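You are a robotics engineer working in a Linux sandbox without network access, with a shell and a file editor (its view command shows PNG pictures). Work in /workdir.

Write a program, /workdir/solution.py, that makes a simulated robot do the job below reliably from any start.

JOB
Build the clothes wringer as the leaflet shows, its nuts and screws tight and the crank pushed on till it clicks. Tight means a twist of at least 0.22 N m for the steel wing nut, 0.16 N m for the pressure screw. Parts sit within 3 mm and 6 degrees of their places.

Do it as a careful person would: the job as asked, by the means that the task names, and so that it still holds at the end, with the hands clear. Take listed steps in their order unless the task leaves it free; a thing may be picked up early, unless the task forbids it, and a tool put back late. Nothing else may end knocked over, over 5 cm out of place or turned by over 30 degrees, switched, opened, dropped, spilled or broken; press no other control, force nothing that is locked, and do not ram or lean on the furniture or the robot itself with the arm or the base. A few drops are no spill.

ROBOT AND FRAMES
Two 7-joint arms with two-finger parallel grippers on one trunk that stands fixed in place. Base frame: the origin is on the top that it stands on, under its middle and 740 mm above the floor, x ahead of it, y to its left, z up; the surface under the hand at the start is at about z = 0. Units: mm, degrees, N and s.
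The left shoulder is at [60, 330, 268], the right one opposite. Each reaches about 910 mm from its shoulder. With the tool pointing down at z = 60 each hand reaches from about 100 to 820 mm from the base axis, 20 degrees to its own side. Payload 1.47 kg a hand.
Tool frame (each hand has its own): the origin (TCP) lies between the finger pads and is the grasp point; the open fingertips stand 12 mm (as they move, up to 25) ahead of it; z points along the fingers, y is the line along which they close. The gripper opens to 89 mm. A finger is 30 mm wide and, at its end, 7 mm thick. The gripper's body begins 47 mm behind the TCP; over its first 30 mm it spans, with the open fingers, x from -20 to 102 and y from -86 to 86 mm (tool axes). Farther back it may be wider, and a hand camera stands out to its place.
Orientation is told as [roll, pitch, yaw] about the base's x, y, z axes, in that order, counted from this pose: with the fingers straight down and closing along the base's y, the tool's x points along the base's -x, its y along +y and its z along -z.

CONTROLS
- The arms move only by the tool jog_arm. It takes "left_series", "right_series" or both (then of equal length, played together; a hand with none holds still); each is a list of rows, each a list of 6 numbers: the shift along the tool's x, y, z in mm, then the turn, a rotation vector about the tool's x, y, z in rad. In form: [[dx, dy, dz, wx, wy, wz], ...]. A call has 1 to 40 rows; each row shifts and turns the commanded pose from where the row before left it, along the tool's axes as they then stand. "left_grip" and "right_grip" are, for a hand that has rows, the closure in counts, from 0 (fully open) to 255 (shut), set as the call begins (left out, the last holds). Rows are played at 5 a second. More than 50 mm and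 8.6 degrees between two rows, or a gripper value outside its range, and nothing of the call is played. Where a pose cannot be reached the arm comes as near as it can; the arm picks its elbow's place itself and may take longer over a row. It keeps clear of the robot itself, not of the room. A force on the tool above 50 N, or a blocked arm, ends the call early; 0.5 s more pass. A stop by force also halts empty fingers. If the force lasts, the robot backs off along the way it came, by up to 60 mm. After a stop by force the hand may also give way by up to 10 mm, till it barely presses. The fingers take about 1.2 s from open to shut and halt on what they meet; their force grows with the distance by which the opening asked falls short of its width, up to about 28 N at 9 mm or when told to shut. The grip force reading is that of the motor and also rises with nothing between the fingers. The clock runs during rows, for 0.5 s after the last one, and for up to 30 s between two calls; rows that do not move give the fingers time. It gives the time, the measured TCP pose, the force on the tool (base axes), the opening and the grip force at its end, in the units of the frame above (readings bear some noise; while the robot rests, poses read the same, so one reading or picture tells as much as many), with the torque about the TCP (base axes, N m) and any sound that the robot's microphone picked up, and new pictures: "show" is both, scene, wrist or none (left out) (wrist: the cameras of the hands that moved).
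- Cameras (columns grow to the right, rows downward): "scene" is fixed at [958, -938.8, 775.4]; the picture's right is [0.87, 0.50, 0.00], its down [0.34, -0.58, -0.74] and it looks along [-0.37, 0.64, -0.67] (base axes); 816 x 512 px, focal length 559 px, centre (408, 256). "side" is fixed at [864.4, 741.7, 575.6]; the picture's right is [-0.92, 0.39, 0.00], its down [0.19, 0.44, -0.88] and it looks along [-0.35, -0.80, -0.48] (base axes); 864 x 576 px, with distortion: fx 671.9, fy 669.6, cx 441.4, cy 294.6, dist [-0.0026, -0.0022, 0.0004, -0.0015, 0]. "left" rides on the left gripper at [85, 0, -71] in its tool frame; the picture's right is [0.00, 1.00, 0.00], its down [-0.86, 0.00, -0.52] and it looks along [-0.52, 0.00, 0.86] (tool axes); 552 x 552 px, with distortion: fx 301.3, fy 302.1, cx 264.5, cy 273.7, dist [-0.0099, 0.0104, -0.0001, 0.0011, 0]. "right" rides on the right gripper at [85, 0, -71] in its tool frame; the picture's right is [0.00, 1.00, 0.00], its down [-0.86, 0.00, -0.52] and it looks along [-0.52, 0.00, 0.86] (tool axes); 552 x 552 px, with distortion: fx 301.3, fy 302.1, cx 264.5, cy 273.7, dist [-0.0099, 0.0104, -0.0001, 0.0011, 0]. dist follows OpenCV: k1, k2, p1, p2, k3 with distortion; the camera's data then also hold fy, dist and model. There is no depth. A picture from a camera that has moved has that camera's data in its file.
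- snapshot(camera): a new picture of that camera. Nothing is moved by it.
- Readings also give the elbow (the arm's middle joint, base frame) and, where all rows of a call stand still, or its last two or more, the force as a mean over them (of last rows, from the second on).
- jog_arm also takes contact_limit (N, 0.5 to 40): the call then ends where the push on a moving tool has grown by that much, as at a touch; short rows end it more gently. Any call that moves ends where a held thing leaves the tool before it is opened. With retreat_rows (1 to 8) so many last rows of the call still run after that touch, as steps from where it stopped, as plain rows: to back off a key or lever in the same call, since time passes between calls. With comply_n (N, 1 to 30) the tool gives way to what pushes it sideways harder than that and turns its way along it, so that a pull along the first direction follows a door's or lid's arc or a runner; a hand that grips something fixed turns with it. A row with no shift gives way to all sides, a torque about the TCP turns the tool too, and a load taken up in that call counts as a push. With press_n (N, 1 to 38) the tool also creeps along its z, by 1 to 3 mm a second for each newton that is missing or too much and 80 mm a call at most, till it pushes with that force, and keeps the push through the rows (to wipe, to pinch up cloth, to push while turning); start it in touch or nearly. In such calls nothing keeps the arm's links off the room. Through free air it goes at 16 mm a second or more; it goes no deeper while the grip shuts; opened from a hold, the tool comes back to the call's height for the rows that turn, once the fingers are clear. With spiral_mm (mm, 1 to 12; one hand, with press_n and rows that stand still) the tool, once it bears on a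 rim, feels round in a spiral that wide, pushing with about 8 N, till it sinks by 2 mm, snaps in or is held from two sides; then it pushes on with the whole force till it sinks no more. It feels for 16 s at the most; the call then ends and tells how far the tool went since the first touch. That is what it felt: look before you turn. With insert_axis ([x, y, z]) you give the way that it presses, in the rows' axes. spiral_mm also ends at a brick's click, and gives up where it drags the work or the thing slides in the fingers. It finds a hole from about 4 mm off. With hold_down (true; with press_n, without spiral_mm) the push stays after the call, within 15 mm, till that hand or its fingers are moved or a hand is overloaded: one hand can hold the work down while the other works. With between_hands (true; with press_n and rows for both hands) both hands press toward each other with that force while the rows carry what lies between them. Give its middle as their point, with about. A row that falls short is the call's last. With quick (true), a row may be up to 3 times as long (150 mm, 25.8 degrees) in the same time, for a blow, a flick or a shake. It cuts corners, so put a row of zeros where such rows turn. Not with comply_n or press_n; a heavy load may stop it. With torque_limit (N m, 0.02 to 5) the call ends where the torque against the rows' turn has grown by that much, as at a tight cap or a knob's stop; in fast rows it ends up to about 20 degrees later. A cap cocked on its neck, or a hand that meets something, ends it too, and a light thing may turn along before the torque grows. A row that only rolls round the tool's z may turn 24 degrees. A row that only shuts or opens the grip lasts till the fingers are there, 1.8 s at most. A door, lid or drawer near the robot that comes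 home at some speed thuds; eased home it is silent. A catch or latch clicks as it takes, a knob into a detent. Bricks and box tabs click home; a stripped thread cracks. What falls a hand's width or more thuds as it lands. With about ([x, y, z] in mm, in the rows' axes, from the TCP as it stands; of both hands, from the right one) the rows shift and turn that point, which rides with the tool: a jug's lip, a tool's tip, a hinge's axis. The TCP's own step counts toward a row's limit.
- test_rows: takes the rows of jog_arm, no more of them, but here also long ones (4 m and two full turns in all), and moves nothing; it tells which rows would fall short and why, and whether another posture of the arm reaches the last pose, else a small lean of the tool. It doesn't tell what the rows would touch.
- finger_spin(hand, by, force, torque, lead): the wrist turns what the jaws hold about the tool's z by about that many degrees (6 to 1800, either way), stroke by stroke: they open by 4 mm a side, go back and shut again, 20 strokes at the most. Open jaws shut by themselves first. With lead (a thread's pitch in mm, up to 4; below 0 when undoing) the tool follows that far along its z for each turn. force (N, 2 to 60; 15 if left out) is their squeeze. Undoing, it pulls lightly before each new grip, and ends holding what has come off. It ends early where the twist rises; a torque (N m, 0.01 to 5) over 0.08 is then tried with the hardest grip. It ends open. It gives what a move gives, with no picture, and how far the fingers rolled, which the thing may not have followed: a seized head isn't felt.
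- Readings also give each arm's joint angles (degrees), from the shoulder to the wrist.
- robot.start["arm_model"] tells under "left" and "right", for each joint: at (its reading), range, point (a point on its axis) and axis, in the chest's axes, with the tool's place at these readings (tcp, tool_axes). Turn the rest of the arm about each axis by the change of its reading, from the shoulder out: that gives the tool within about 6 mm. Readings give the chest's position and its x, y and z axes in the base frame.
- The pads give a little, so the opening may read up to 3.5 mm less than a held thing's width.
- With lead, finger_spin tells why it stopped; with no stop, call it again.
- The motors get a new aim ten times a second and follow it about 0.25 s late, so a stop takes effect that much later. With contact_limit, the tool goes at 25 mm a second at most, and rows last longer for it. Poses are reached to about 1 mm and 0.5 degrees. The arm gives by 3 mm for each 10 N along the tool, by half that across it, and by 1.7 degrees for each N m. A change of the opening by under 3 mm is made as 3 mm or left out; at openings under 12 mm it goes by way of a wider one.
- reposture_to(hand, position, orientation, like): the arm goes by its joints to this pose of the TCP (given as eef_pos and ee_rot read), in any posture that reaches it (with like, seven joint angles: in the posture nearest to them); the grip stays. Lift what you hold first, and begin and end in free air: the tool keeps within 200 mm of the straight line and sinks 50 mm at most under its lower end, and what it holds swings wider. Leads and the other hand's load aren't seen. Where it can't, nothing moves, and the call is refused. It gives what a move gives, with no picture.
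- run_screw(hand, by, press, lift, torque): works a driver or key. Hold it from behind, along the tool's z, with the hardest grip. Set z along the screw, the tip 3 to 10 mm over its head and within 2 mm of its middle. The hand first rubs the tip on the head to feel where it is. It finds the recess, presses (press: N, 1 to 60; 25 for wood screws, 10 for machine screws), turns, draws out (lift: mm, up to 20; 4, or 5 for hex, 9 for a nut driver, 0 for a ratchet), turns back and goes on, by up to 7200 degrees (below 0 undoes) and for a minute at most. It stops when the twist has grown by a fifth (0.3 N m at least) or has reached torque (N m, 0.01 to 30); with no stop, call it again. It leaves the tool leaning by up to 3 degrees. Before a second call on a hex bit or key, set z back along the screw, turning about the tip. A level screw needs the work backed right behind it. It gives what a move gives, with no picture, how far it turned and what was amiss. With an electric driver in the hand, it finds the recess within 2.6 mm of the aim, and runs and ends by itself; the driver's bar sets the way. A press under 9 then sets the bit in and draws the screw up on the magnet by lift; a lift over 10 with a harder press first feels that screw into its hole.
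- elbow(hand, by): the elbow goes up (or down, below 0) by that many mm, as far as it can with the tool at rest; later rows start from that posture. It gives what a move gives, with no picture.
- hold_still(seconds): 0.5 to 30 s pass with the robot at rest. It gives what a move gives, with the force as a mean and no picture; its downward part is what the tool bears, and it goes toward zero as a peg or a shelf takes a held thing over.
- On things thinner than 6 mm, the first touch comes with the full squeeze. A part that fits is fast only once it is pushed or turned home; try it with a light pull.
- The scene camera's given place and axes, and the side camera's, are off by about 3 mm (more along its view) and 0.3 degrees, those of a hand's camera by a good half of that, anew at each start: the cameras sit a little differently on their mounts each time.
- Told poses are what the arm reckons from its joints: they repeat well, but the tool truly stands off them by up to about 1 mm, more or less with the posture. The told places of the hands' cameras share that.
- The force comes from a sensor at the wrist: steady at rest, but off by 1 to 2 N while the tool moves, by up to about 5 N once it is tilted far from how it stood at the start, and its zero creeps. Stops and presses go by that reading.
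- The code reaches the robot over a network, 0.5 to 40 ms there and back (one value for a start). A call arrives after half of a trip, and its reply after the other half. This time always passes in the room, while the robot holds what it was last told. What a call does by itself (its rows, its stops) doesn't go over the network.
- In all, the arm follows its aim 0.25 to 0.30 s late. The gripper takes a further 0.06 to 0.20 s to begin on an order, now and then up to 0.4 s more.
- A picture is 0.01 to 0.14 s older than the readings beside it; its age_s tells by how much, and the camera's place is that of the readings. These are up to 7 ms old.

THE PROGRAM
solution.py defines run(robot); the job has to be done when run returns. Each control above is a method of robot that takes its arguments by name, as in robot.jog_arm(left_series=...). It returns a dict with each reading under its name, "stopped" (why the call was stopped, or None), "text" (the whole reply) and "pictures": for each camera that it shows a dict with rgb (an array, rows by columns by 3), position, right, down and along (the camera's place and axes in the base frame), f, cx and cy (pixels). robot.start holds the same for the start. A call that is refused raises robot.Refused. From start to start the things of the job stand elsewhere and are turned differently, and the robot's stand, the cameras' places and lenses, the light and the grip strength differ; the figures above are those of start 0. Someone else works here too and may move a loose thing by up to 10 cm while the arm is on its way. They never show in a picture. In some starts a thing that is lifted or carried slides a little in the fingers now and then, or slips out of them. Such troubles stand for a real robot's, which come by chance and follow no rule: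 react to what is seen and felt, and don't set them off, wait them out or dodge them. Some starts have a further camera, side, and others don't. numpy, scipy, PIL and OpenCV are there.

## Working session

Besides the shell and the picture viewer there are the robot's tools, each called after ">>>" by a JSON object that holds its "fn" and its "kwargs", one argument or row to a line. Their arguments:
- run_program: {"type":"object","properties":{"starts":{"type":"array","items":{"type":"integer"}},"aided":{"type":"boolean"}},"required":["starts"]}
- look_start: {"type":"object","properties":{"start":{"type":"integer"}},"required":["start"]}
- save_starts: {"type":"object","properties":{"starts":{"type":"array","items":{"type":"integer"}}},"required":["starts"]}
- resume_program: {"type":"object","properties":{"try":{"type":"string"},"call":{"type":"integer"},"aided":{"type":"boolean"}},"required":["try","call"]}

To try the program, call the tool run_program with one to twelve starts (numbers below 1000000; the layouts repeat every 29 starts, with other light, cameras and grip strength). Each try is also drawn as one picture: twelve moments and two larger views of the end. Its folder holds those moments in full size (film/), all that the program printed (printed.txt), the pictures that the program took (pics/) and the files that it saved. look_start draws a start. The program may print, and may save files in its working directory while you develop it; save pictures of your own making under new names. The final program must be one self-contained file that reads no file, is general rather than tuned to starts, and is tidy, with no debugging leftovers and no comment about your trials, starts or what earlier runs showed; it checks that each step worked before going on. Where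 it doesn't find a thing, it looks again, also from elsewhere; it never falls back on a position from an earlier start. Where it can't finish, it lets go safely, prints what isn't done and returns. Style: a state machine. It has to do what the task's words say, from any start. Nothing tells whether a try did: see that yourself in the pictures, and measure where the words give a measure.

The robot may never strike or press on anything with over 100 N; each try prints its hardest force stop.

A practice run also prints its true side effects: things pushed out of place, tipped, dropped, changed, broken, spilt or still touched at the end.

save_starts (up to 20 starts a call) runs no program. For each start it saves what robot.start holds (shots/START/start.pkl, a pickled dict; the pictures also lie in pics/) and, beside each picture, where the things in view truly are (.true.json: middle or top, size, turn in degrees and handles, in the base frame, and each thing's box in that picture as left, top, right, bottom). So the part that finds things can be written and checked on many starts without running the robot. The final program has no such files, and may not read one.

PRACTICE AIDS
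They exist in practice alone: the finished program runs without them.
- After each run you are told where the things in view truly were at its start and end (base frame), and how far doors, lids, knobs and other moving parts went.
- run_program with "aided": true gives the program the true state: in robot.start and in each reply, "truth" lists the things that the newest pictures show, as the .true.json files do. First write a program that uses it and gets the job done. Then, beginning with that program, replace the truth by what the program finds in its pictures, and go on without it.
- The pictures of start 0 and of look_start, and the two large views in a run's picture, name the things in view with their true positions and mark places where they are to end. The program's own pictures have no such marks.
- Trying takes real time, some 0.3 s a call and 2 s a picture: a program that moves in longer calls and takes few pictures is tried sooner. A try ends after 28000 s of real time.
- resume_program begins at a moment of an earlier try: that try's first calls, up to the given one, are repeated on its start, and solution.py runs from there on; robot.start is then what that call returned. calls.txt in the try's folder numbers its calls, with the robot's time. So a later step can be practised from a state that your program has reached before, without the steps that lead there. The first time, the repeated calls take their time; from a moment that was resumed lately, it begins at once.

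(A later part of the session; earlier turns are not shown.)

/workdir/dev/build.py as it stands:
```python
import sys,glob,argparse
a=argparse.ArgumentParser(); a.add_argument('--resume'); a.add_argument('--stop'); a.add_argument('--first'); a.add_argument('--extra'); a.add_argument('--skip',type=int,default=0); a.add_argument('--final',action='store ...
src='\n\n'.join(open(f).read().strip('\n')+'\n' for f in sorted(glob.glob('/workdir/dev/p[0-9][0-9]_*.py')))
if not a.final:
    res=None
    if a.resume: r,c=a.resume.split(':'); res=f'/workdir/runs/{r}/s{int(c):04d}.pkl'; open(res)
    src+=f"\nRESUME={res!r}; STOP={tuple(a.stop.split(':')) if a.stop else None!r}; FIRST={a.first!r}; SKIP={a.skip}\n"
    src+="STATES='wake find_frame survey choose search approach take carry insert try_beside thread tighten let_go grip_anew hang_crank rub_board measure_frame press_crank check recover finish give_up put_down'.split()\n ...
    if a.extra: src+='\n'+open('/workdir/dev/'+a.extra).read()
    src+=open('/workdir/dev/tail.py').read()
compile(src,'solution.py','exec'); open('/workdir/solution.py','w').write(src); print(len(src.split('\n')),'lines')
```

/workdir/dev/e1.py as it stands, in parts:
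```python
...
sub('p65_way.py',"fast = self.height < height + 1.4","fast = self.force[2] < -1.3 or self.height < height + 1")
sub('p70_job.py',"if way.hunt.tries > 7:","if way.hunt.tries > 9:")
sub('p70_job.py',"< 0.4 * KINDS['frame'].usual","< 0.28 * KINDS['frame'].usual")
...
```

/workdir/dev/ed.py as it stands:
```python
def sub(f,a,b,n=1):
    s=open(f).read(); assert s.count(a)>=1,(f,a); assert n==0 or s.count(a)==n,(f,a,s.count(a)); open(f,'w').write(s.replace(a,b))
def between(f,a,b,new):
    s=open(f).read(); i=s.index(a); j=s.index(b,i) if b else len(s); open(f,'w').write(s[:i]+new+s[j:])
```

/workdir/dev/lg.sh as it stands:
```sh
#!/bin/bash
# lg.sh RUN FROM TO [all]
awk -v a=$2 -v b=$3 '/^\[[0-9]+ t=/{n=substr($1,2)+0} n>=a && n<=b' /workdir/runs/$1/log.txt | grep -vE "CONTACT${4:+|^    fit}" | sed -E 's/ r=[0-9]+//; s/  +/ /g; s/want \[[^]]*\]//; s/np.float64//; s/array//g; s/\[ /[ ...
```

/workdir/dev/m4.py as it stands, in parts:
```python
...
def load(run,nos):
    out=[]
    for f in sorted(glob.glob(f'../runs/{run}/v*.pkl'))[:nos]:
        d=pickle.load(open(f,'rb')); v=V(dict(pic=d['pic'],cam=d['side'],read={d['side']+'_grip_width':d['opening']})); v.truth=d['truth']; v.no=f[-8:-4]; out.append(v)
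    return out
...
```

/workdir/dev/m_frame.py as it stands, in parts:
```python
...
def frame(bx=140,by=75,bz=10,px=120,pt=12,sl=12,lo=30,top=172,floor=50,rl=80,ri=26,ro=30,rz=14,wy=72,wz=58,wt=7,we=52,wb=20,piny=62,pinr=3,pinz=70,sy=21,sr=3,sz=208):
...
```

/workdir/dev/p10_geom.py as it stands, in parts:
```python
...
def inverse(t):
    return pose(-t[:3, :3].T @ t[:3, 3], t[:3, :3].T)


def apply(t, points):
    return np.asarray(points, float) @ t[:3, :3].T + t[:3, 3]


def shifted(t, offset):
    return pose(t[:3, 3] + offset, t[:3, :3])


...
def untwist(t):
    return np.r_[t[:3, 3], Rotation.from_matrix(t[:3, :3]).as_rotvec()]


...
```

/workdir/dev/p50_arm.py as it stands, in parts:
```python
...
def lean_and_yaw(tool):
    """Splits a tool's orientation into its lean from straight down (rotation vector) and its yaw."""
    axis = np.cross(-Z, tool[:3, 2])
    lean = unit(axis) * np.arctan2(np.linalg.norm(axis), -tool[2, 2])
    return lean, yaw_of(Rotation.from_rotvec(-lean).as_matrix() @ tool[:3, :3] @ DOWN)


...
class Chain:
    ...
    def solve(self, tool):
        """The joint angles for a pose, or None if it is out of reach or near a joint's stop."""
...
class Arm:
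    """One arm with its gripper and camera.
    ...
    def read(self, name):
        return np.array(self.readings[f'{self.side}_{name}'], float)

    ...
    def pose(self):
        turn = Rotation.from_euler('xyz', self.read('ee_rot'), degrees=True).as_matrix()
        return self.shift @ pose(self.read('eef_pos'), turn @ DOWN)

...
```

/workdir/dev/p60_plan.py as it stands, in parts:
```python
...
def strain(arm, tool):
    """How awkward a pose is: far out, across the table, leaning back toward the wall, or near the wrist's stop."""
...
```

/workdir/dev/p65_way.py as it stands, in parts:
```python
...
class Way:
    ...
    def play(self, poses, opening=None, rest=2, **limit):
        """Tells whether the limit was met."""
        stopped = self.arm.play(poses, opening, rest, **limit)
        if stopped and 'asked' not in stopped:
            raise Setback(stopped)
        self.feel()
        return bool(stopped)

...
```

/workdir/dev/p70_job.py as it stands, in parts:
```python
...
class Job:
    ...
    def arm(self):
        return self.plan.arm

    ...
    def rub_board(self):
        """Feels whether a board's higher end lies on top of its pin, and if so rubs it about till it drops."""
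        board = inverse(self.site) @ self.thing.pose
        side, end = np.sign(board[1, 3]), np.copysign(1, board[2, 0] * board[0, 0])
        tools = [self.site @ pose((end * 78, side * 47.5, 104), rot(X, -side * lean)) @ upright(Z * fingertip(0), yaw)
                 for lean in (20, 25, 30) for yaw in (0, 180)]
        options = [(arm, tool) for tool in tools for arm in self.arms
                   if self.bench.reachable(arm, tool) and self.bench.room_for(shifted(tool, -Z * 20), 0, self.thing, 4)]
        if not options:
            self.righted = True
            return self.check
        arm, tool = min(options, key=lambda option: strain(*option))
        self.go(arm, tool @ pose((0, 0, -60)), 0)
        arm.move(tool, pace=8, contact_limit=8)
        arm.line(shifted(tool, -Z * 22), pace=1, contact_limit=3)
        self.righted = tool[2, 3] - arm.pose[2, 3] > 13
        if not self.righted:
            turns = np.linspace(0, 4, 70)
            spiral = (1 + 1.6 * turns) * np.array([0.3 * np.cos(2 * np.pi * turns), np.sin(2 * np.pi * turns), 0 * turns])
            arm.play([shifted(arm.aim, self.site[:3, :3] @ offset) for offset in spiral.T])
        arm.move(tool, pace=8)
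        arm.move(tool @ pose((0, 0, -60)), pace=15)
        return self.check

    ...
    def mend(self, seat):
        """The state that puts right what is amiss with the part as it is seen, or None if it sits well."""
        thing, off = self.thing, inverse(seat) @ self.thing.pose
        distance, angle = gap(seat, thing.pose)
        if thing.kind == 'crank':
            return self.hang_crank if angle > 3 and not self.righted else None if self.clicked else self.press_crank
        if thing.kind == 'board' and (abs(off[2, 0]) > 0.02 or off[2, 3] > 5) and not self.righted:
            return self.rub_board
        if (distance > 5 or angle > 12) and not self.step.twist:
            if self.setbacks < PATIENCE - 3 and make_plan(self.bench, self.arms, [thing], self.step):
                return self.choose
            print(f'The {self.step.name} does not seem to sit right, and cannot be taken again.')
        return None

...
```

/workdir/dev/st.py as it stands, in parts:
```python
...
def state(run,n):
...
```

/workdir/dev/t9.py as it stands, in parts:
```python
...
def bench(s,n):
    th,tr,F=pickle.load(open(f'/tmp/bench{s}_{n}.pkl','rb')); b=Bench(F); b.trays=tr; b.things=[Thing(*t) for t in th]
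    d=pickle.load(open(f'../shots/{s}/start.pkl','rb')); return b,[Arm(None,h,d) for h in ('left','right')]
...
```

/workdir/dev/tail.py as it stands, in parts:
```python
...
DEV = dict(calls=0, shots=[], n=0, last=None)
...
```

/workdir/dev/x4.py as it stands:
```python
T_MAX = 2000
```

```bash
cd /workdir/dev; ./lg.sh 021_start26 120 150 x | head -60; grep -c leant ../runs/019_start*/log.txt | tr '\n' ' '; grep -h -B1 leant ../runs/019_start*/log.txt | cut -c1-220
```

```text
[121 t=270] choose: near feed board 
[121 t=270] approach: near feed board ('left', ([-20. , -3.67, 15.27]), (0.0), 51.6, 0.0, True, 20)
 TRUTH board in frame [426.5 -41. 20.] yaw -176.0 tilt 0 minus mine [0.2 -0.6 -0.] frame err [0. -0.3] 87.8
[126 t=281] take: near feed board 
 #129 jog_arm stopped in row 4 (left hand): the held thing left the tool; the commanded pose is now the measured one []
Setback: the left arm was stopped: stopped in row 4 (left hand): the held thing left the tool; the commanded pose is now the measured one
[129 t=287] recover: near feed board 
[131 t=289] search: near feed board 
 joints [-3.8, 0.6, 8.2, 115.2, 15.6, 64.4, -94.5] [-18.8, -8.5, -18.0, 100.6, -2.5, 87.5, -6.5]
 #132 jog_arm ['the left upper arm leant on something, up to 7 N']
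 took in [('board', 1.19, [527.0, 229.0, 22.0])] missing []
[133 t=293] choose: near feed board 
[133 t=293] approach: near feed board ('left', ([-20. , -3.67, 15.27]), (0.0), 59.6, 0.0, True, 20)
 TRUTH board in frame [429.5 -39.9 21.] yaw -178.0 tilt 2 minus mine [0.2 -0.1 -0.9] frame err [0. -0.3] 87.8
[137 t=302] take: near feed board 
[140 t=308] carry: near feed board (45.1, ([0.2 , 0.5 , -1.3 , -0.06, 0.04, -0.02]))
 t318 h 13.6/12.4 off [0.2 -1. -0.3]  F [0. -0. 0.1] T [-0. -0. -0.01] 
 t319 h 11.6/11.2 off [-0.2 0.3 -0.3]  F [0.1 0. 0.1] T [-0. 0.01 -0.] 
 t321 h 10.5/10.0 off [0.1 0.4 0.7]  F [0.1 0. 0.1] T [0.01 0.01 0.01] 
[147 t=321] insert: near feed board 
 t324 h 1.9/0.0 off [0.8 -0.7 -0.3]  F [2.5 -0.4 1.1] T [0.01 0.05 0.01] 
[148 t=324] let_go: near feed board 
[150 t=327] check: near feed board 
 INSPECT near feed board like 1.02 [0.5 -0.18 1.02 0.03 -0.48 -0.08]
 TRUTH board in frame [0.7 53. 78.1] yaw 88.0 tilt 0 minus mine [0. 0.7 0.1] frame err [0. -0.3] 87.8
../runs/019_start11/log.txt:0 ../runs/019_start12/log.txt:0 ../runs/019_start13/log.txt:3 ../runs/019_start17/log.txt:0 ../runs/019_start18/log.txt:3 ../runs/019_start19/log.txt:0 ../runs/019_start20/log.txt:0 ../runs/019_start21/log.txt:0 ../runs/019_start24/log.txt:0 ../runs/019_start25/log.txt:5 ../runs/019_start27/log.txt:22 ../runs/019_start28/log.txt:2    joints [1.0, 14.3, -1.4, 73.9, 0.5, 91.7, -0.2] [-16.2, 38.5, 27.9, 107.8, 35.1, 37.7, 67.7]
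   #656 jog_arm  ['the right forearm leant on something, up to 10 N']
   joints [1.0, 14.3, -1.4, 73.9, 0.5, 91.7, -0.2] [-15.9, 38.6, 27.8, 107.7, 34.7, 37.9, 67.8]
   #657 jog_arm  ['the right forearm leant on something, up to 11 N']
   joints [1.0, 14.3, -1.4, 73.9, 0.5, 91.7, -0.2] [-16.5, 34.8, 28.0, 108.0, 35.0, 41.4, 69.8]
   #658 jog_arm  ['the right forearm leant on something, up to 7 N']
--
   joints [1.8, 15.2, -2.3, 72.7, 0.6, 92.4, -0.3] [-3.3, 35.0, 13.4, 107.2, 47.7, 41.7, 61.2]
   #860 jog_arm  ['the right forearm leant on something, up to 20 N']
   joints [1.8, 15.2, -2.3, 72.7, 0.6, 92.4, -0.3] [-3.3, 35.0, 13.3, 107.2, 47.9, 41.2, 61.1]
   #861 jog_arm  ['the right forearm leant on something, up to 24 N']
   joints [1.8, 15.2, -2.3, 72.7, 0.6, 92.4, -0.3] [-3.0, 31.4, 12.8, 108.3, 46.4, 44.2, 64.3]
   #862 jog_arm  ['the right forearm leant on something, up to 23 N']
--
   joints [-9.0, 14.7, 11.3, 73.5, -3.0, 92.2, 1.9] [-14.8, 37.3, 27.2, 108.1, 37.9, 34.9, 69.6]
   #601 jog_arm  ['the right forearm leant on something, up to 29 N']
   joints [-9.0, 14.7, 11.3, 73.5, -3.0, 92.2, 1.9] [-14.7, 37.4, 27.3, 108.1, 37.9, 35.2, 69.6]
   #602 jog_arm  ['the right forearm leant on something, up to 31 N', 'hardest press of base, trunk or arm so far: 31 N']
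--
   joints [-9.0, 14.7, 11.3, 73.5, -3.0, 92.2, 1.9] [-14.7, 37.4, 27.3, 108.1, 37.9, 35.2, 69.6]
   #603 jog_arm  ['the right forearm leant on something, up to 24 N', 'hardest press of base, trunk or arm so far: 31 N']
   joints [-9.0, 14.7, 11.3, 73.5, -3.0, 92.2, 1.9] [-14.7, 37.2, 27.3, 108.2, 37.9, 35.2, 69.6]
   #604 jog_arm  ['the right forearm leant on something, up to 23 N', 'hardest press of base, trunk or arm so far: 31 N']
   joints [-9.0, 14.7, 11.3, 73.5, -3.0, 92.2, 1.9] [-16.6, 34.5, 27.2, 110.1, 38.4, 37.8, 69.2]
   #605 jog_arm  ['the right forearm leant on something, up to 13 N', 'hardest press of base, trunk or arm so far: 31 N']
--
   joints [5.1, 13.9, -6.3, 74.8, 1.4, 91.1, -1.0] [-11.0, 35.7, 20.4, 108.3, 42.6, 39.8, 63.6]
   #618 jog_arm  ['the right forearm leant on something, up to 24 N']
   joints [5.1, 13.9, -6.3, 74.8, 1.4, 91.1, -1.0] [-11.0, 35.6, 20.4, 108.4, 42.5, 39.9, 63.6]
   #619 jog_arm  ['the right forearm leant on something, up to 24 N']
   joints [5.1, 13.9, -6.3, 74.8, 1.4, 91.1, -1.0] [-10.8, 31.9, 20.2, 109.5, 41.8, 42.9, 66.3]
   #620 jog_arm  ['the right forearm leant on something, up to 23 N']
--
   joints [5.1, 13.9, -6.3, 74.8, 1.4, 91.1, -1.0] [-28.0, -37.3, 81.7, 153.6, -4.8, 7.3, 66.1]
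   #621 jog_arm stopped in row 25 (right hand): the arm was blocked; the commanded pose is now the measured one ['the right wrist leant on something, up to 46 N', 'hardest press of base, trunk or arm so far: 35 N', 'stop
--
   joints [5.1, 13.9, -6.3, 74.8, 1.4, 91.1, -1.0] [-28.0, -37.3, 81.8, 153.6, -4.8, 7.3, 66.1]
   #622 jog_arm  ['the right wrist leant on something, up to 7 N', 'hardest press of base, trunk or arm so far: 35 N', 'stops so far: 1']
--
   joints [5.1, 13.9, -6.3, 74.8, 1.4, 91.1, -1.0] [-26.0, -37.6, 80.2, 154.5, -4.7, 7.5, 65.6]
   #623 jog_arm stopped in row 8 (right hand): the arm was blocked; the commanded pose is now the measured one ['the right wrist leant on something, up to 65 N', 'hardest press of base, trunk or arm so far: 35 N', 'stops
--
   joints [5.1, 13.9, -6.3, 74.8, 1.4, 91.1, -1.0] [-27.1, -37.9, 81.0, 154.1, -4.6, 6.8, 66.3]
   #625 jog_arm stopped in row 7 (right hand): the arm was blocked (hand on something outside); the commanded pose is now the measured one ['the right wrist leant on something, up to 55 N', 'hardest press of base, trunk 
--
   joints [5.1, 13.9, -6.3, 74.8, 1.4, 91.1, -1.0] [-27.0, -37.9, 80.9, 154.2, -4.6, 6.8, 66.2]
   #626 jog_arm  ['the right wrist leant on something, up to 12 N', 'hardest press of base, trunk or arm so far: 35 N', 'stops so far: 3']
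--
   joints [5.1, 13.9, -6.3, 74.8, 1.4, 91.1, -1.0] [-9.2, 28.5, 17.4, 109.4, 42.6, 46.5, 66.9]
   #627 jog_arm  ['the right wrist leant on something, up to 6 N', 'hardest press of base, trunk or arm so far: 35 N', 'stops so far: 3']
--
   joints [5.1, 13.9, -6.3, 74.8, 1.4, 91.1, -1.0] [-9.2, 32.5, 18.1, 110.8, 46.6, 38.6, 61.8]
   #635 jog_arm  ['the right forearm leant on something, up to 25 N', 'hardest press of base, trunk or arm so far: 35 N', 'stops so far: 3']
--
   joints [5.1, 13.9, -6.3, 74.8, 1.4, 91.1, -1.0] [-9.4, 33.0, 18.1, 110.4, 47.1, 37.7, 60.9]
   #636 jog_arm  ['the right forearm leant on something, up to 47 N', 'hardest press of base, trunk or arm so far: 47 N', 'stops so far: 3']
--
   joints [5.1, 13.9, -6.3, 74.8, 1.4, 91.1, -1.0] [-9.3, 33.0, 18.1, 110.4, 47.1, 37.3, 61.0]
   #637 jog_arm stopped in row 3 (right hand): the arm was blocked (forearm on something outside); the commanded pose is now the measured one ['the right forearm leant on something, up to 54 N', 'hardest press of base, t
--
   joints [5.1, 13.9, -6.3, 74.8, 1.4, 91.1, -1.0] [-8.5, 29.4, 18.0, 112.2, 46.0, 40.4, 64.4]
   #639 jog_arm  ['the right forearm leant on something, up to 8 N', 'hardest press of base, trunk or arm so far: 54 N', 'stops so far: 4']
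--
   joints [5.1, 13.9, -6.3, 74.8, 1.4, 91.1, -1.0] [-8.8, 32.3, 17.7, 110.8, 47.3, 38.6, 61.1]
   #649 jog_arm  ['the right forearm leant on something, up to 28 N', 'hardest press of base, trunk or arm so far: 54 N', 'stops so far: 4']
--
   joints [5.1, 13.9, -6.3, 74.8, 1.4, 91.1, -1.0] [-9.0, 32.7, 17.7, 110.5, 47.8, 37.6, 60.3]
   #650 jog_arm  ['the right forearm leant on something, up to 50 N', 'hardest press of base, trunk or arm so far: 54 N', 'stops so far: 4']
--
   joints [5.1, 13.9, -6.3, 74.8, 1.4, 91.1, -1.0] [-9.0, 32.7, 17.7, 110.4, 47.8, 37.2, 60.3]
   #651 jog_arm stopped in row 3 (right hand): the arm was blocked (forearm on something outside); the commanded pose is now the measured one ['the right forearm leant on something, up to 59 N', 'hardest press of base, t
--
   joints [5.1, 13.9, -6.3, 74.8, 1.4, 91.0, -1.0] [-8.2, 29.6, 17.6, 112.0, 46.4, 40.9, 63.6]
   #653 jog_arm  ['the right forearm leant on something, up to 7 N', 'hardest press of base, trunk or arm so far: 59 N', 'stops so far: 5']
--
   joints [5.0, 13.9, -6.3, 74.8, 1.4, 91.0, -1.1] [-8.6, 32.5, 17.3, 110.6, 47.7, 39.2, 60.7]
   #663 jog_arm  ['the right forearm leant on something, up to 23 N', 'hardest press of base, trunk or arm so far: 59 N', 'stops so far: 5']
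--
   joints [5.0, 13.9, -6.3, 74.8, 1.4, 91.0, -1.0] [-8.7, 32.8, 17.3, 110.3, 48.1, 38.4, 59.9]
   #664 jog_arm  ['the right forearm leant on something, up to 43 N', 'hardest press of base, trunk or arm so far: 59 N', 'stops so far: 5']
--
   joints [5.0, 13.9, -6.3, 74.8, 1.4, 91.0, -1.0] [-8.7, 32.9, 17.3, 110.3, 48.2, 38.1, 59.8]
   #665 jog_arm  ['the right forearm leant on something, up to 51 N', 'hardest press of base, trunk or arm so far: 59 N', 'stops so far: 5']
--
   joints [5.0, 13.9, -6.3, 74.8, 1.4, 91.0, -1.0] [-8.5, 33.4, 17.0, 110.0, 47.7, 38.5, 60.0]
   #666 jog_arm  ['the right forearm leant on something, up to 51 N', 'hardest press of base, trunk or arm so far: 59 N', 'stops so far: 5']
   joints [5.0, 13.9, -6.3, 74.8, 1.4, 91.0, -1.0] [-7.9, 28.1, 16.9, 111.9, 46.2, 42.4, 64.2]
   #667 jog_arm  ['the right forearm leant on something, up to 39 N', 'hardest press of base, trunk or arm so far: 59 N', 'stops so far: 5']
--
   joints [4.5, 14.2, -5.7, 74.3, 1.8, 91.4, -1.4] [-26.7, -34.4, 79.8, 154.0, -23.5, 7.5, 82.5]
   #683 jog_arm stopped in row 23 (right hand): the arm was blocked (hand on something outside); the commanded pose is now the measured one ['the right wrist leant on something, up to 35 N', 'stops so far: 1']
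--
   joints [4.5, 14.2, -5.7, 74.3, 1.8, 91.4, -1.4] [-29.6, -35.1, 82.6, 153.9, -23.8, 6.4, 83.2]
   #685 jog_arm  ['the right wrist leant on something, up to 21 N', 'stops so far: 1']
```

```bash
cd /workdir/runs; grep -B1 -H "the left.*leant" 0*/log.txt | cut -c1-200 | tail -50; grep -l "leant" 0*/printed.txt | tr '\n' ' '
```

```text
011_start15/log.txt:   #302 jog_arm  ['the left forearm leant on something, up to 14 N']
--
011_start15/log.txt-    TRUTH screw in frame [ 59.4  -0.2 202.5] yaw 98.0 tilt 0 minus mine [-162.2  173.5  200.4] frame err [-0.8  1. ] 97.5
011_start15/log.txt:   #304 jog_arm  ['the left forearm leant on something, up to 12 N']
011_start15/log.txt:   #305 jog_arm  ['the left forearm leant on something, up to 10 N']
011_start15/log.txt:   #306 jog_arm  ['the left forearm leant on something, up to 13 N']
011_start15/log.txt-     stroke 6 t 509 tcp [ 59.22   0.25 234.8 ] yaw 97.9 w 8.0 [-0.66 -0.76  3.34  0.03 -0.02  0.04] 
011_start15/log.txt:   #307 jog_arm  ['the left forearm leant on something, up to 12 N']
011_start15/log.txt:   #308 jog_arm  ['the left forearm leant on something, up to 10 N']
011_start15/log.txt:   #309 jog_arm  ['the left forearm leant on something, up to 12 N']
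011_start15/log.txt-     stroke 7 t 517 tcp [ 59.26   0.55 234.3 ] yaw 98.1 w 8.0 [ 1.04 -1.66  3.14 -0.03 -0.02  0.02] 
011_start15/log.txt:   #310 jog_arm  ['the left forearm leant on something, up to 12 N']
--
011_start16/log.txt-[5 t=10 r=29] survey: top beam 
011_start16/log.txt:   #11 jog_arm  ['the left upper arm leant on something, up to 35 N', 'hardest press of base, trunk or arm so far: 35 N']
011_start16/log.txt:   #13 jog_arm  ['the left upper arm leant on something, up to 39 N', 'hardest press of base, trunk or arm so far: 38 N']
--
011_start22/log.txt-[5 t=10 r=30] survey: near feed board 
011_start22/log.txt:   #13 jog_arm  ['the left upper arm leant on something, up to 4 N']
011_start22/log.txt:   #15 jog_arm  ['the left forearm leant on something, up to 27 N']
011_start22/log.txt:   #16 jog_arm  ['the left forearm leant on something, up to 34 N', 'hardest press of base, trunk or arm so far: 34 N']
011_start22/log.txt:   #18 jog_arm  ['the left forearm leant on something, up to 42 N', 'hardest press of base, trunk or arm so far: 41 N']
011_start22/log.txt:   #20 jog_arm  ['the left forearm leant on something, up to 36 N', 'hardest press of base, trunk or arm so far: 41 N']
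011_start22/log.txt:   #22 jog_arm  ['the left forearm leant on something, up to 29 N', 'hardest press of base, trunk or arm so far: 41 N']
011_start22/log.txt:   #24 jog_arm  ['the left forearm leant on something, up to 39 N', 'hardest press of base, trunk or arm so far: 41 N']
--
011_start22/log.txt-[25 t=61 r=200] approach: near feed board ('left', array([ 0.  ,  5.47, 17.88]), 0.0, 59.6, 0.0, True, 18)
011_start22/log.txt:   #26 jog_arm  ['the left forearm leant on something, up to 24 N', 'hardest press of base, trunk or arm so far: 41 N']
011_start22/log.txt:   #27 jog_arm  ['the left forearm leant on something, up to 42 N', 'hardest press of base, trunk or arm so far: 41 N']
--
011_start5/log.txt-[5 t=10 r=34] survey: right bearing 
011_start5/log.txt:   #15 jog_arm  ['the left forearm leant on something, up to 29 N']
011_start5/log.txt:   #16 jog_arm  ['the left forearm leant on something, up to 20 N']
011_start5/log.txt:   #17 jog_arm  ['the left forearm leant on something, up to 45 N', 'hardest press of base, trunk or arm so far: 44 N']
011_start5/log.txt:   #18 jog_arm stopped in row 1 (left hand): the arm was blocked (forearm on something outside); the commanded pose is now the measured one ['the left forearm leant on something, up
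--
011_start6/log.txt-[5 t=9 r=30] survey: right bearing 
011_start6/log.txt:   #15 jog_arm stopped in row 10 (left hand): the arm was blocked (forearm on something outside); the commanded pose is now the measured one ['the left forearm leant on something, u
--
012_start26/log.txt-[6 t=12 r=42] survey: right bearing 
012_start26/log.txt:   #16 jog_arm  ['the left upper arm leant on something, up to 11 N']
--
013_start26/log.txt-      J [ -0.7  -9.   15.5 115.8   0.1  63.7  14.5] [ 64.1 316.  565.1] [516. 209. 307.]
013_start26/log.txt:   #33 jog_arm  ['the left upper arm leant on something, up to 5 N']
--
017_start26/log.txt-   joints [-10.9, 14.9, 13.8, 73.6, -3.6, 92.1, 2.5] [2.0, -9.9, -36.0, 100.4, -5.9, 87.6, -3.3]
017_start26/log.txt:   #16 jog_arm  ['the left upper arm leant on something, up to 6 N']
--
021_start26/log.txt-   joints [-3.8, 0.6, 8.2, 115.2, 15.6, 64.4, -94.5] [-18.8, -8.5, -18.0, 100.6, -2.5, 87.5, -6.5]
021_start26/log.txt:   #132 jog_arm  ['the left upper arm leant on something, up to 7 N']
003_start0/printed.txt 
```

```bash
cd /workdir/dev; cat > t72.py <<'EOF'
from st import *
j=state('021_start26',131); a=j.left
print(a.read('joint angles'), a.pose[:3,3], lean_and_yaw(a.pose), j.bench.frame[:3,3])
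j=state('021_start26',133); a=j.left
print(a.read('joint angles'), a.pose[:3,3], lean_and_yaw(a.pose), a.read('elbow'), a.chain.solve(a.pose), strain(a,a.pose), np.hypot(*(apply(a.pose, (0, 0, -247)) - a.chain.shoulder)[:2]))
# all left postures in logged states
import re
rows=[]
for f in glob.glob('/workdir/runs/0[12][1689]_start*/s0*.pkl')[::3]:
    try: d=pickle.load(open(f,'rb'))
    except: continue
    rows.append(np.r_[d['readings']['left_joint angles']])
rows=np.unique(np.round(rows),axis=0); print(len(rows))
o=np.argsort(rows[:,1]); print(rows[o[:40],:5])
EOF
python t72.py
```

```text
[ 13.2  16.4   5.1 124.7 -20.1  45.6  36.6] [510.2 222.3  66.7] (array([ 0.24,  0.01, -0.  ]), -176.46396153507757) [ 471.97 -198.68   -0.09]
[ -3.8   0.6   8.2 115.2  15.6  64.4 -94.5] [530.3 242.  240.5] (array([-0.25,  0.01,  0.  ]), 87.8124556615494) [115.1 326.  560. ] [  4.42   0.57   0.   115.22  15.76  64.41 -94.65] 0.09514794946318801 473.0914634691921
273
[[-36. -44.  26. 120.  18.]
 [-36. -44.  26. 120.  18.]
 [-37. -44.  26. 120.  18.]
 [-29. -42.  23. 120.  15.]
 [-28. -42.  22. 120.  15.]
 [-10. -38.  12. 121.   8.]
 [ 10. -37.   0. 121.   0.]
 [ 10. -37.   1. 121.   0.]
 [-13. -19.  14. 138.   6.]
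 [ 34.  -7.  19. 100.   2.]
 [ 14.  -5. -21. 121.  13.]
 [ 53.  -4.   2.  97.   0.]
 [ 54.  -2.   2.  94.   0.]
 [ -6.  -2.  14. 118.  16.]
 [  3.  -1.  28. 142.  53.]
 [ -9.   0.  19. 119.  -2.]
 [ -1.  -0.   6. 117.  16.]
 [ 42.   0.   4.  94.   0.]
 [  6.   1.   5. 126. -17.]
 [  3.   2.   5. 114.  16.]
 [ 39.   2.   8.  92.  -0.]
 [  4.   2.   0. 117.  -1.]
 [ 10.   2.  28. 124.  -1.]
 [ 39.   2.   8.  92.  -0.]
 [ 21.   2.  16. 111.  -9.]
 [ 34.   3.  18. 111. -14.]
 [ 39.   3.  10. 103.  -0.]
 [ 20.   3.  18. 111. -10.]
 [ 10.   4.  12. 110. -14.]
 [ 13.   4.   6. 124.  17.]
 [ 44.   4.   5. 104.  -0.]
 [ 44.   4.   5.  98.  -0.]
 [ 29.   5.  22. 108. -11.]
 [  6.   5.  13. 122.  16.]
 [ 45.   5.   4.  94.  -0.]
 [ 21.   6.  16. 135.  49.]
 [ -9.   7.   9. 108.  14.]
 [  5.   7.  30. 134.  45.]
 [  5.   7.  38. 104.  -4.]
 [ 31.   7.   8.  95.  -1.]]
```

```bash
cd /workdir/dev; python - <<'EOF'
from ed import *
sub('p70_job.py','''            turns = np.linspace(0, 4, 70)
            spiral = (1 + 1.6 * turns) * np.array([0.3 * np.cos(2 * np.pi * turns), np.sin(2 * np.pi * turns), 0 * turns])
            arm.play([shifted(arm.aim, self.site[:3, :3] @ offset) for offset in spiral.T])
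''','''            angles = np.linspace(0, 8 * np.pi, 70)
            spiral = (1 + 0.3 * angles[:, None]) * np.c_[0.3 * np.cos(angles), np.sin(angles), 0 * angles] - 3.5 * Z
            arm.play([shifted(arm.aim, self.site[:3, :3] @ offset) for offset in spiral])
''',1)
sub('p70_job.py','''            return self.hang_crank if angle > 3 and not self.righted else None if self.clicked else self.press_crank
''','''            if abs(untwist(off)[3]) > np.radians(3) and not self.righted:
                return self.hang_crank
            return None if self.clicked else self.press_crank
''',1)
EOF
cat > x5.py <<'EOF'
T_MAX = 300
_ap = Arm.play
def _apl(s, *a, **k):
    o = _ap(s, *a, **k)
    if DEV['state'][0] == 'rub_board': print('     rub', DEV['calls'], bool(o), (inverse(JOBS[0].site) @ s.pose)[:3, 3], (inverse(JOBS[0].site) @ s.aim)[:3, 3], s.wrench)
    return o
Arm.play = _apl
JOBS = []
def EXTRA(job): JOBS.append(job)
EOF
python build.py --resume 021_start0:80 --extra x5.py
```

```text
2235 lines
```

>>> {"fn": "resume_program", "kwargs": {
  "try": "021_start0",
  "call": 80,
  "aided": true
}}

```text
start 0: the program ran to its end; ended at 222 s after 10 calls; force stops 0; side effects: none; picture: runs/022_start0/film.png
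truly, at the start (base frame, mm): wringer frame middle [462.0, -173.0, 104.0], turned 94.0 degrees; drip pan middle [535.0, 45.0, 14.0], turned -178.0 degrees; plain roller middle [525.0, -376.0, 24.0], turned 90.0 degrees; crank roller middle [525.0, -448.0, 24.0], turned 90.0 degrees; brass bearing middle [640.0, -515.0, 14.0], turned 90.0 degrees; saddle block middle [508.0, -512.0, 18.0], turned -130.0 degrees; coil spring middle [605.0, -167.0, 16.0], turned 88.0 degrees; feed board middle [553.0, -598.0, 21.0], turned 12.0 degrees; brass bearing middle [565.0, -515.0, 14.0], turned 90.0 degrees; saddle block middle [387.0, -511.0, 18.0], turned 114.0 degrees; coil spring middle [665.0, -169.0, 16.0], turned 88.0 degrees; feed board middle [569.0, 269.0, 22.0], turned 178.0 degrees; pressure bar middle [532.0, 114.0, 20.0], turned -178.0 degrees; top beam middle [530.0, 183.0, 22.0], turned -178.0 degrees; steel wing nut middle [661.0, -281.0, 14.0], turned 88.0 degrees; pressure screw middle [603.0, -279.0, 29.0], turned 88.0 degrees
truly, at the end (base frame, mm): wringer frame middle [462.0, -173.0, 104.0], turned 94.0 degrees; drip pan middle [535.0, 45.0, 14.0], turned -178.0 degrees; plain roller middle [525.0, -376.0, 24.0], turned 90.0 degrees; crank roller middle [525.0, -448.0, 24.0], turned 90.0 degrees; brass bearing middle [640.0, -515.0, 14.0], turned 90.0 degrees; saddle block middle [508.0, -512.0, 18.0], turned -130.0 degrees; coil spring middle [605.0, -167.0, 16.0], turned 88.0 degrees; feed board middle [515.0, -170.0, 78.0], turned 94.0 degrees; brass bearing middle [565.0, -515.0, 14.0], turned 90.0 degrees; saddle block middle [387.0, -511.0, 18.0], turned 114.0 degrees; coil spring middle [665.0, -169.0, 16.0], turned 88.0 degrees; feed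 board middle [410.0, -176.0, 78.0], turned 94.0 degrees; pressure bar middle [532.0, 114.0, 20.0], turned -178.0 degrees; top beam middle [530.0, 183.0, 22.0], turned -178.0 degrees; steel wing nut middle [661.0, -281.0, 14.0], turned 88.0 degrees; pressure screw middle [603.0, -279.0, 29.0], turned 88.0 degrees
END ('finish', None) calls 90 t 221.9 real 129
```

```bash
cd /workdir/dev; cat ../runs/022_start0/log.txt | cut -c1-200; python build.py --resume 021_start9:87 --extra x5.py
```

```text
[80 t=0 r=0] rub_board: far feed board 
     rub 81 False [ 77.88 -82.95 180.03] [ 78.   -83.09 180.33] [-0.4  -0.1  -0.4   0.02 -0.03  0.01]
     rub 82 False [ 77.43 -58.   126.08] [ 78.   -57.74 125.95] [ 0.   -0.3  -0.6   0.05  0.03  0.  ]
   #83 jog_arm stopped in row 12 (right hand): CONTACT []
     rub 83 True [ 77.41 -58.32 117.78] [ 78.   -57.75 117.76] [-0.4   0.1  -0.1  -0.01 -0.03  0.02]
     rub 85 False [ 80.17 -57.37 114.08] [ 80.56 -57.75 114.26] [ 0.1  -0.1  -0.6   0.03  0.05  0.01]
     rub 86 False [ 77.57 -57.31 125.88] [ 78.   -57.74 125.95] [-0.2   0.3  -0.7  -0.03  0.02  0.03]
     rub 87 False [ 77.64 -81.74 179.93] [ 78.   -83.09 180.33] [ 0.4   0.3  -0.9  -0.02  0.1   0.03]
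[87 t=214 r=108] check: far feed board 
    fit v89 board d [ 1.65 -0.15  0.48  0.29 -0.55  0.22] like 0.99
    fit v89 board d [ 2.18 -0.16  0.53  0.28 -0.2   0.43] like 0.99
    INSPECT far feed board like 1.13 [ 1.65 -0.15  0.48  0.29 -0.55  0.22]
    TRUTH board in frame [ -0.9 -52.4  78. ] yaw 94.0 tilt 0 minus mine [-0.6 -0.9  0. ] frame err [-0.6 -0.4] 93.8
[89 t=218 r=120] choose: None 
[89 t=218 r=120] finish: None 
END ('finish', None) calls 90 t 221.9 real 129
2235 lines
```

>>> {"fn": "resume_program", "kwargs": {
  "try": "021_start9",
  "call": 87,
  "aided": true
}}

```text
start 9: the program ran to its end; ended at 246 s after 10 calls; force stops 0; side effects: none; picture: runs/023_start9/film.png
truly, at the start (base frame, mm): wringer frame middle [444.0, -219.0, 104.0], turned 90.0 degrees; drip pan middle [535.0, -3.0, 14.0], turned 180.0 degrees; plain roller middle [536.0, -416.0, 24.0], turned 91.0 degrees; crank roller middle [536.0, -488.0, 24.0], turned 91.0 degrees; brass bearing middle [652.0, -555.0, 14.0], turned 91.0 degrees; saddle block middle [497.0, -557.0, 18.0], turned 91.0 degrees; coil spring middle [600.0, -208.0, 16.0], turned 90.0 degrees; feed board middle [538.0, -621.0, 20.0], turned -179.0 degrees; brass bearing middle [577.0, -556.0, 14.0], turned 91.0 degrees; saddle block middle [422.0, -557.0, 18.0], turned 91.0 degrees; coil spring middle [660.0, -208.0, 16.0], turned 90.0 degrees; feed board middle [536.0, 208.0, 20.0], turned 180.0 degrees; pressure bar middle [535.0, 66.0, 20.0], turned 180.0 degrees; top beam middle [536.0, 135.0, 22.0], turned 180.0 degrees; steel wing nut middle [660.0, -320.0, 14.0], turned 90.0 degrees; pressure screw middle [602.0, -320.0, 29.0], turned 90.0 degrees
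truly, at the end (base frame, mm): wringer frame middle [444.0, -219.0, 104.0], turned 90.0 degrees; drip pan middle [535.0, -3.0, 14.0], turned 180.0 degrees; plain roller middle [536.0, -416.0, 24.0], turned 91.0 degrees; crank roller middle [536.0, -488.0, 24.0], turned 91.0 degrees; brass bearing middle [652.0, -555.0, 14.0], turned 91.0 degrees; saddle block middle [497.0, -557.0, 18.0], turned 91.0 degrees; coil spring middle [600.0, -208.0, 16.0], turned 90.0 degrees; feed board middle [497.0, -218.0, 78.0], turned 90.0 degrees; brass bearing middle [577.0, -556.0, 14.0], turned 91.0 degrees; saddle block middle [422.0, -557.0, 18.0], turned 91.0 degrees; coil spring middle [660.0, -208.0, 16.0], turned 90.0 degrees; feed board middle [391.0, -219.0, 78.0], turned 90.0 degrees; pressure bar middle [535.0, 66.0, 20.0], turned 180.0 degrees; top beam middle [536.0, 135.0, 22.0], turned 180.0 degrees; steel wing nut middle [660.0, -320.0, 14.0], turned 90.0 degrees; pressure screw middle [602.0, -320.0, 29.0], turned 90.0 degrees
END ('finish', None) calls 97 t 246.1 real 131
```

```bash
cd /workdir/dev; echo "T_MAX = 2600" > x4.py; python build.py --extra x4.py; timeout 500 python fake.py 1
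```

```text
2227 lines
END ('finish', None) calls 518 t 923.1000000000573 real 44
```

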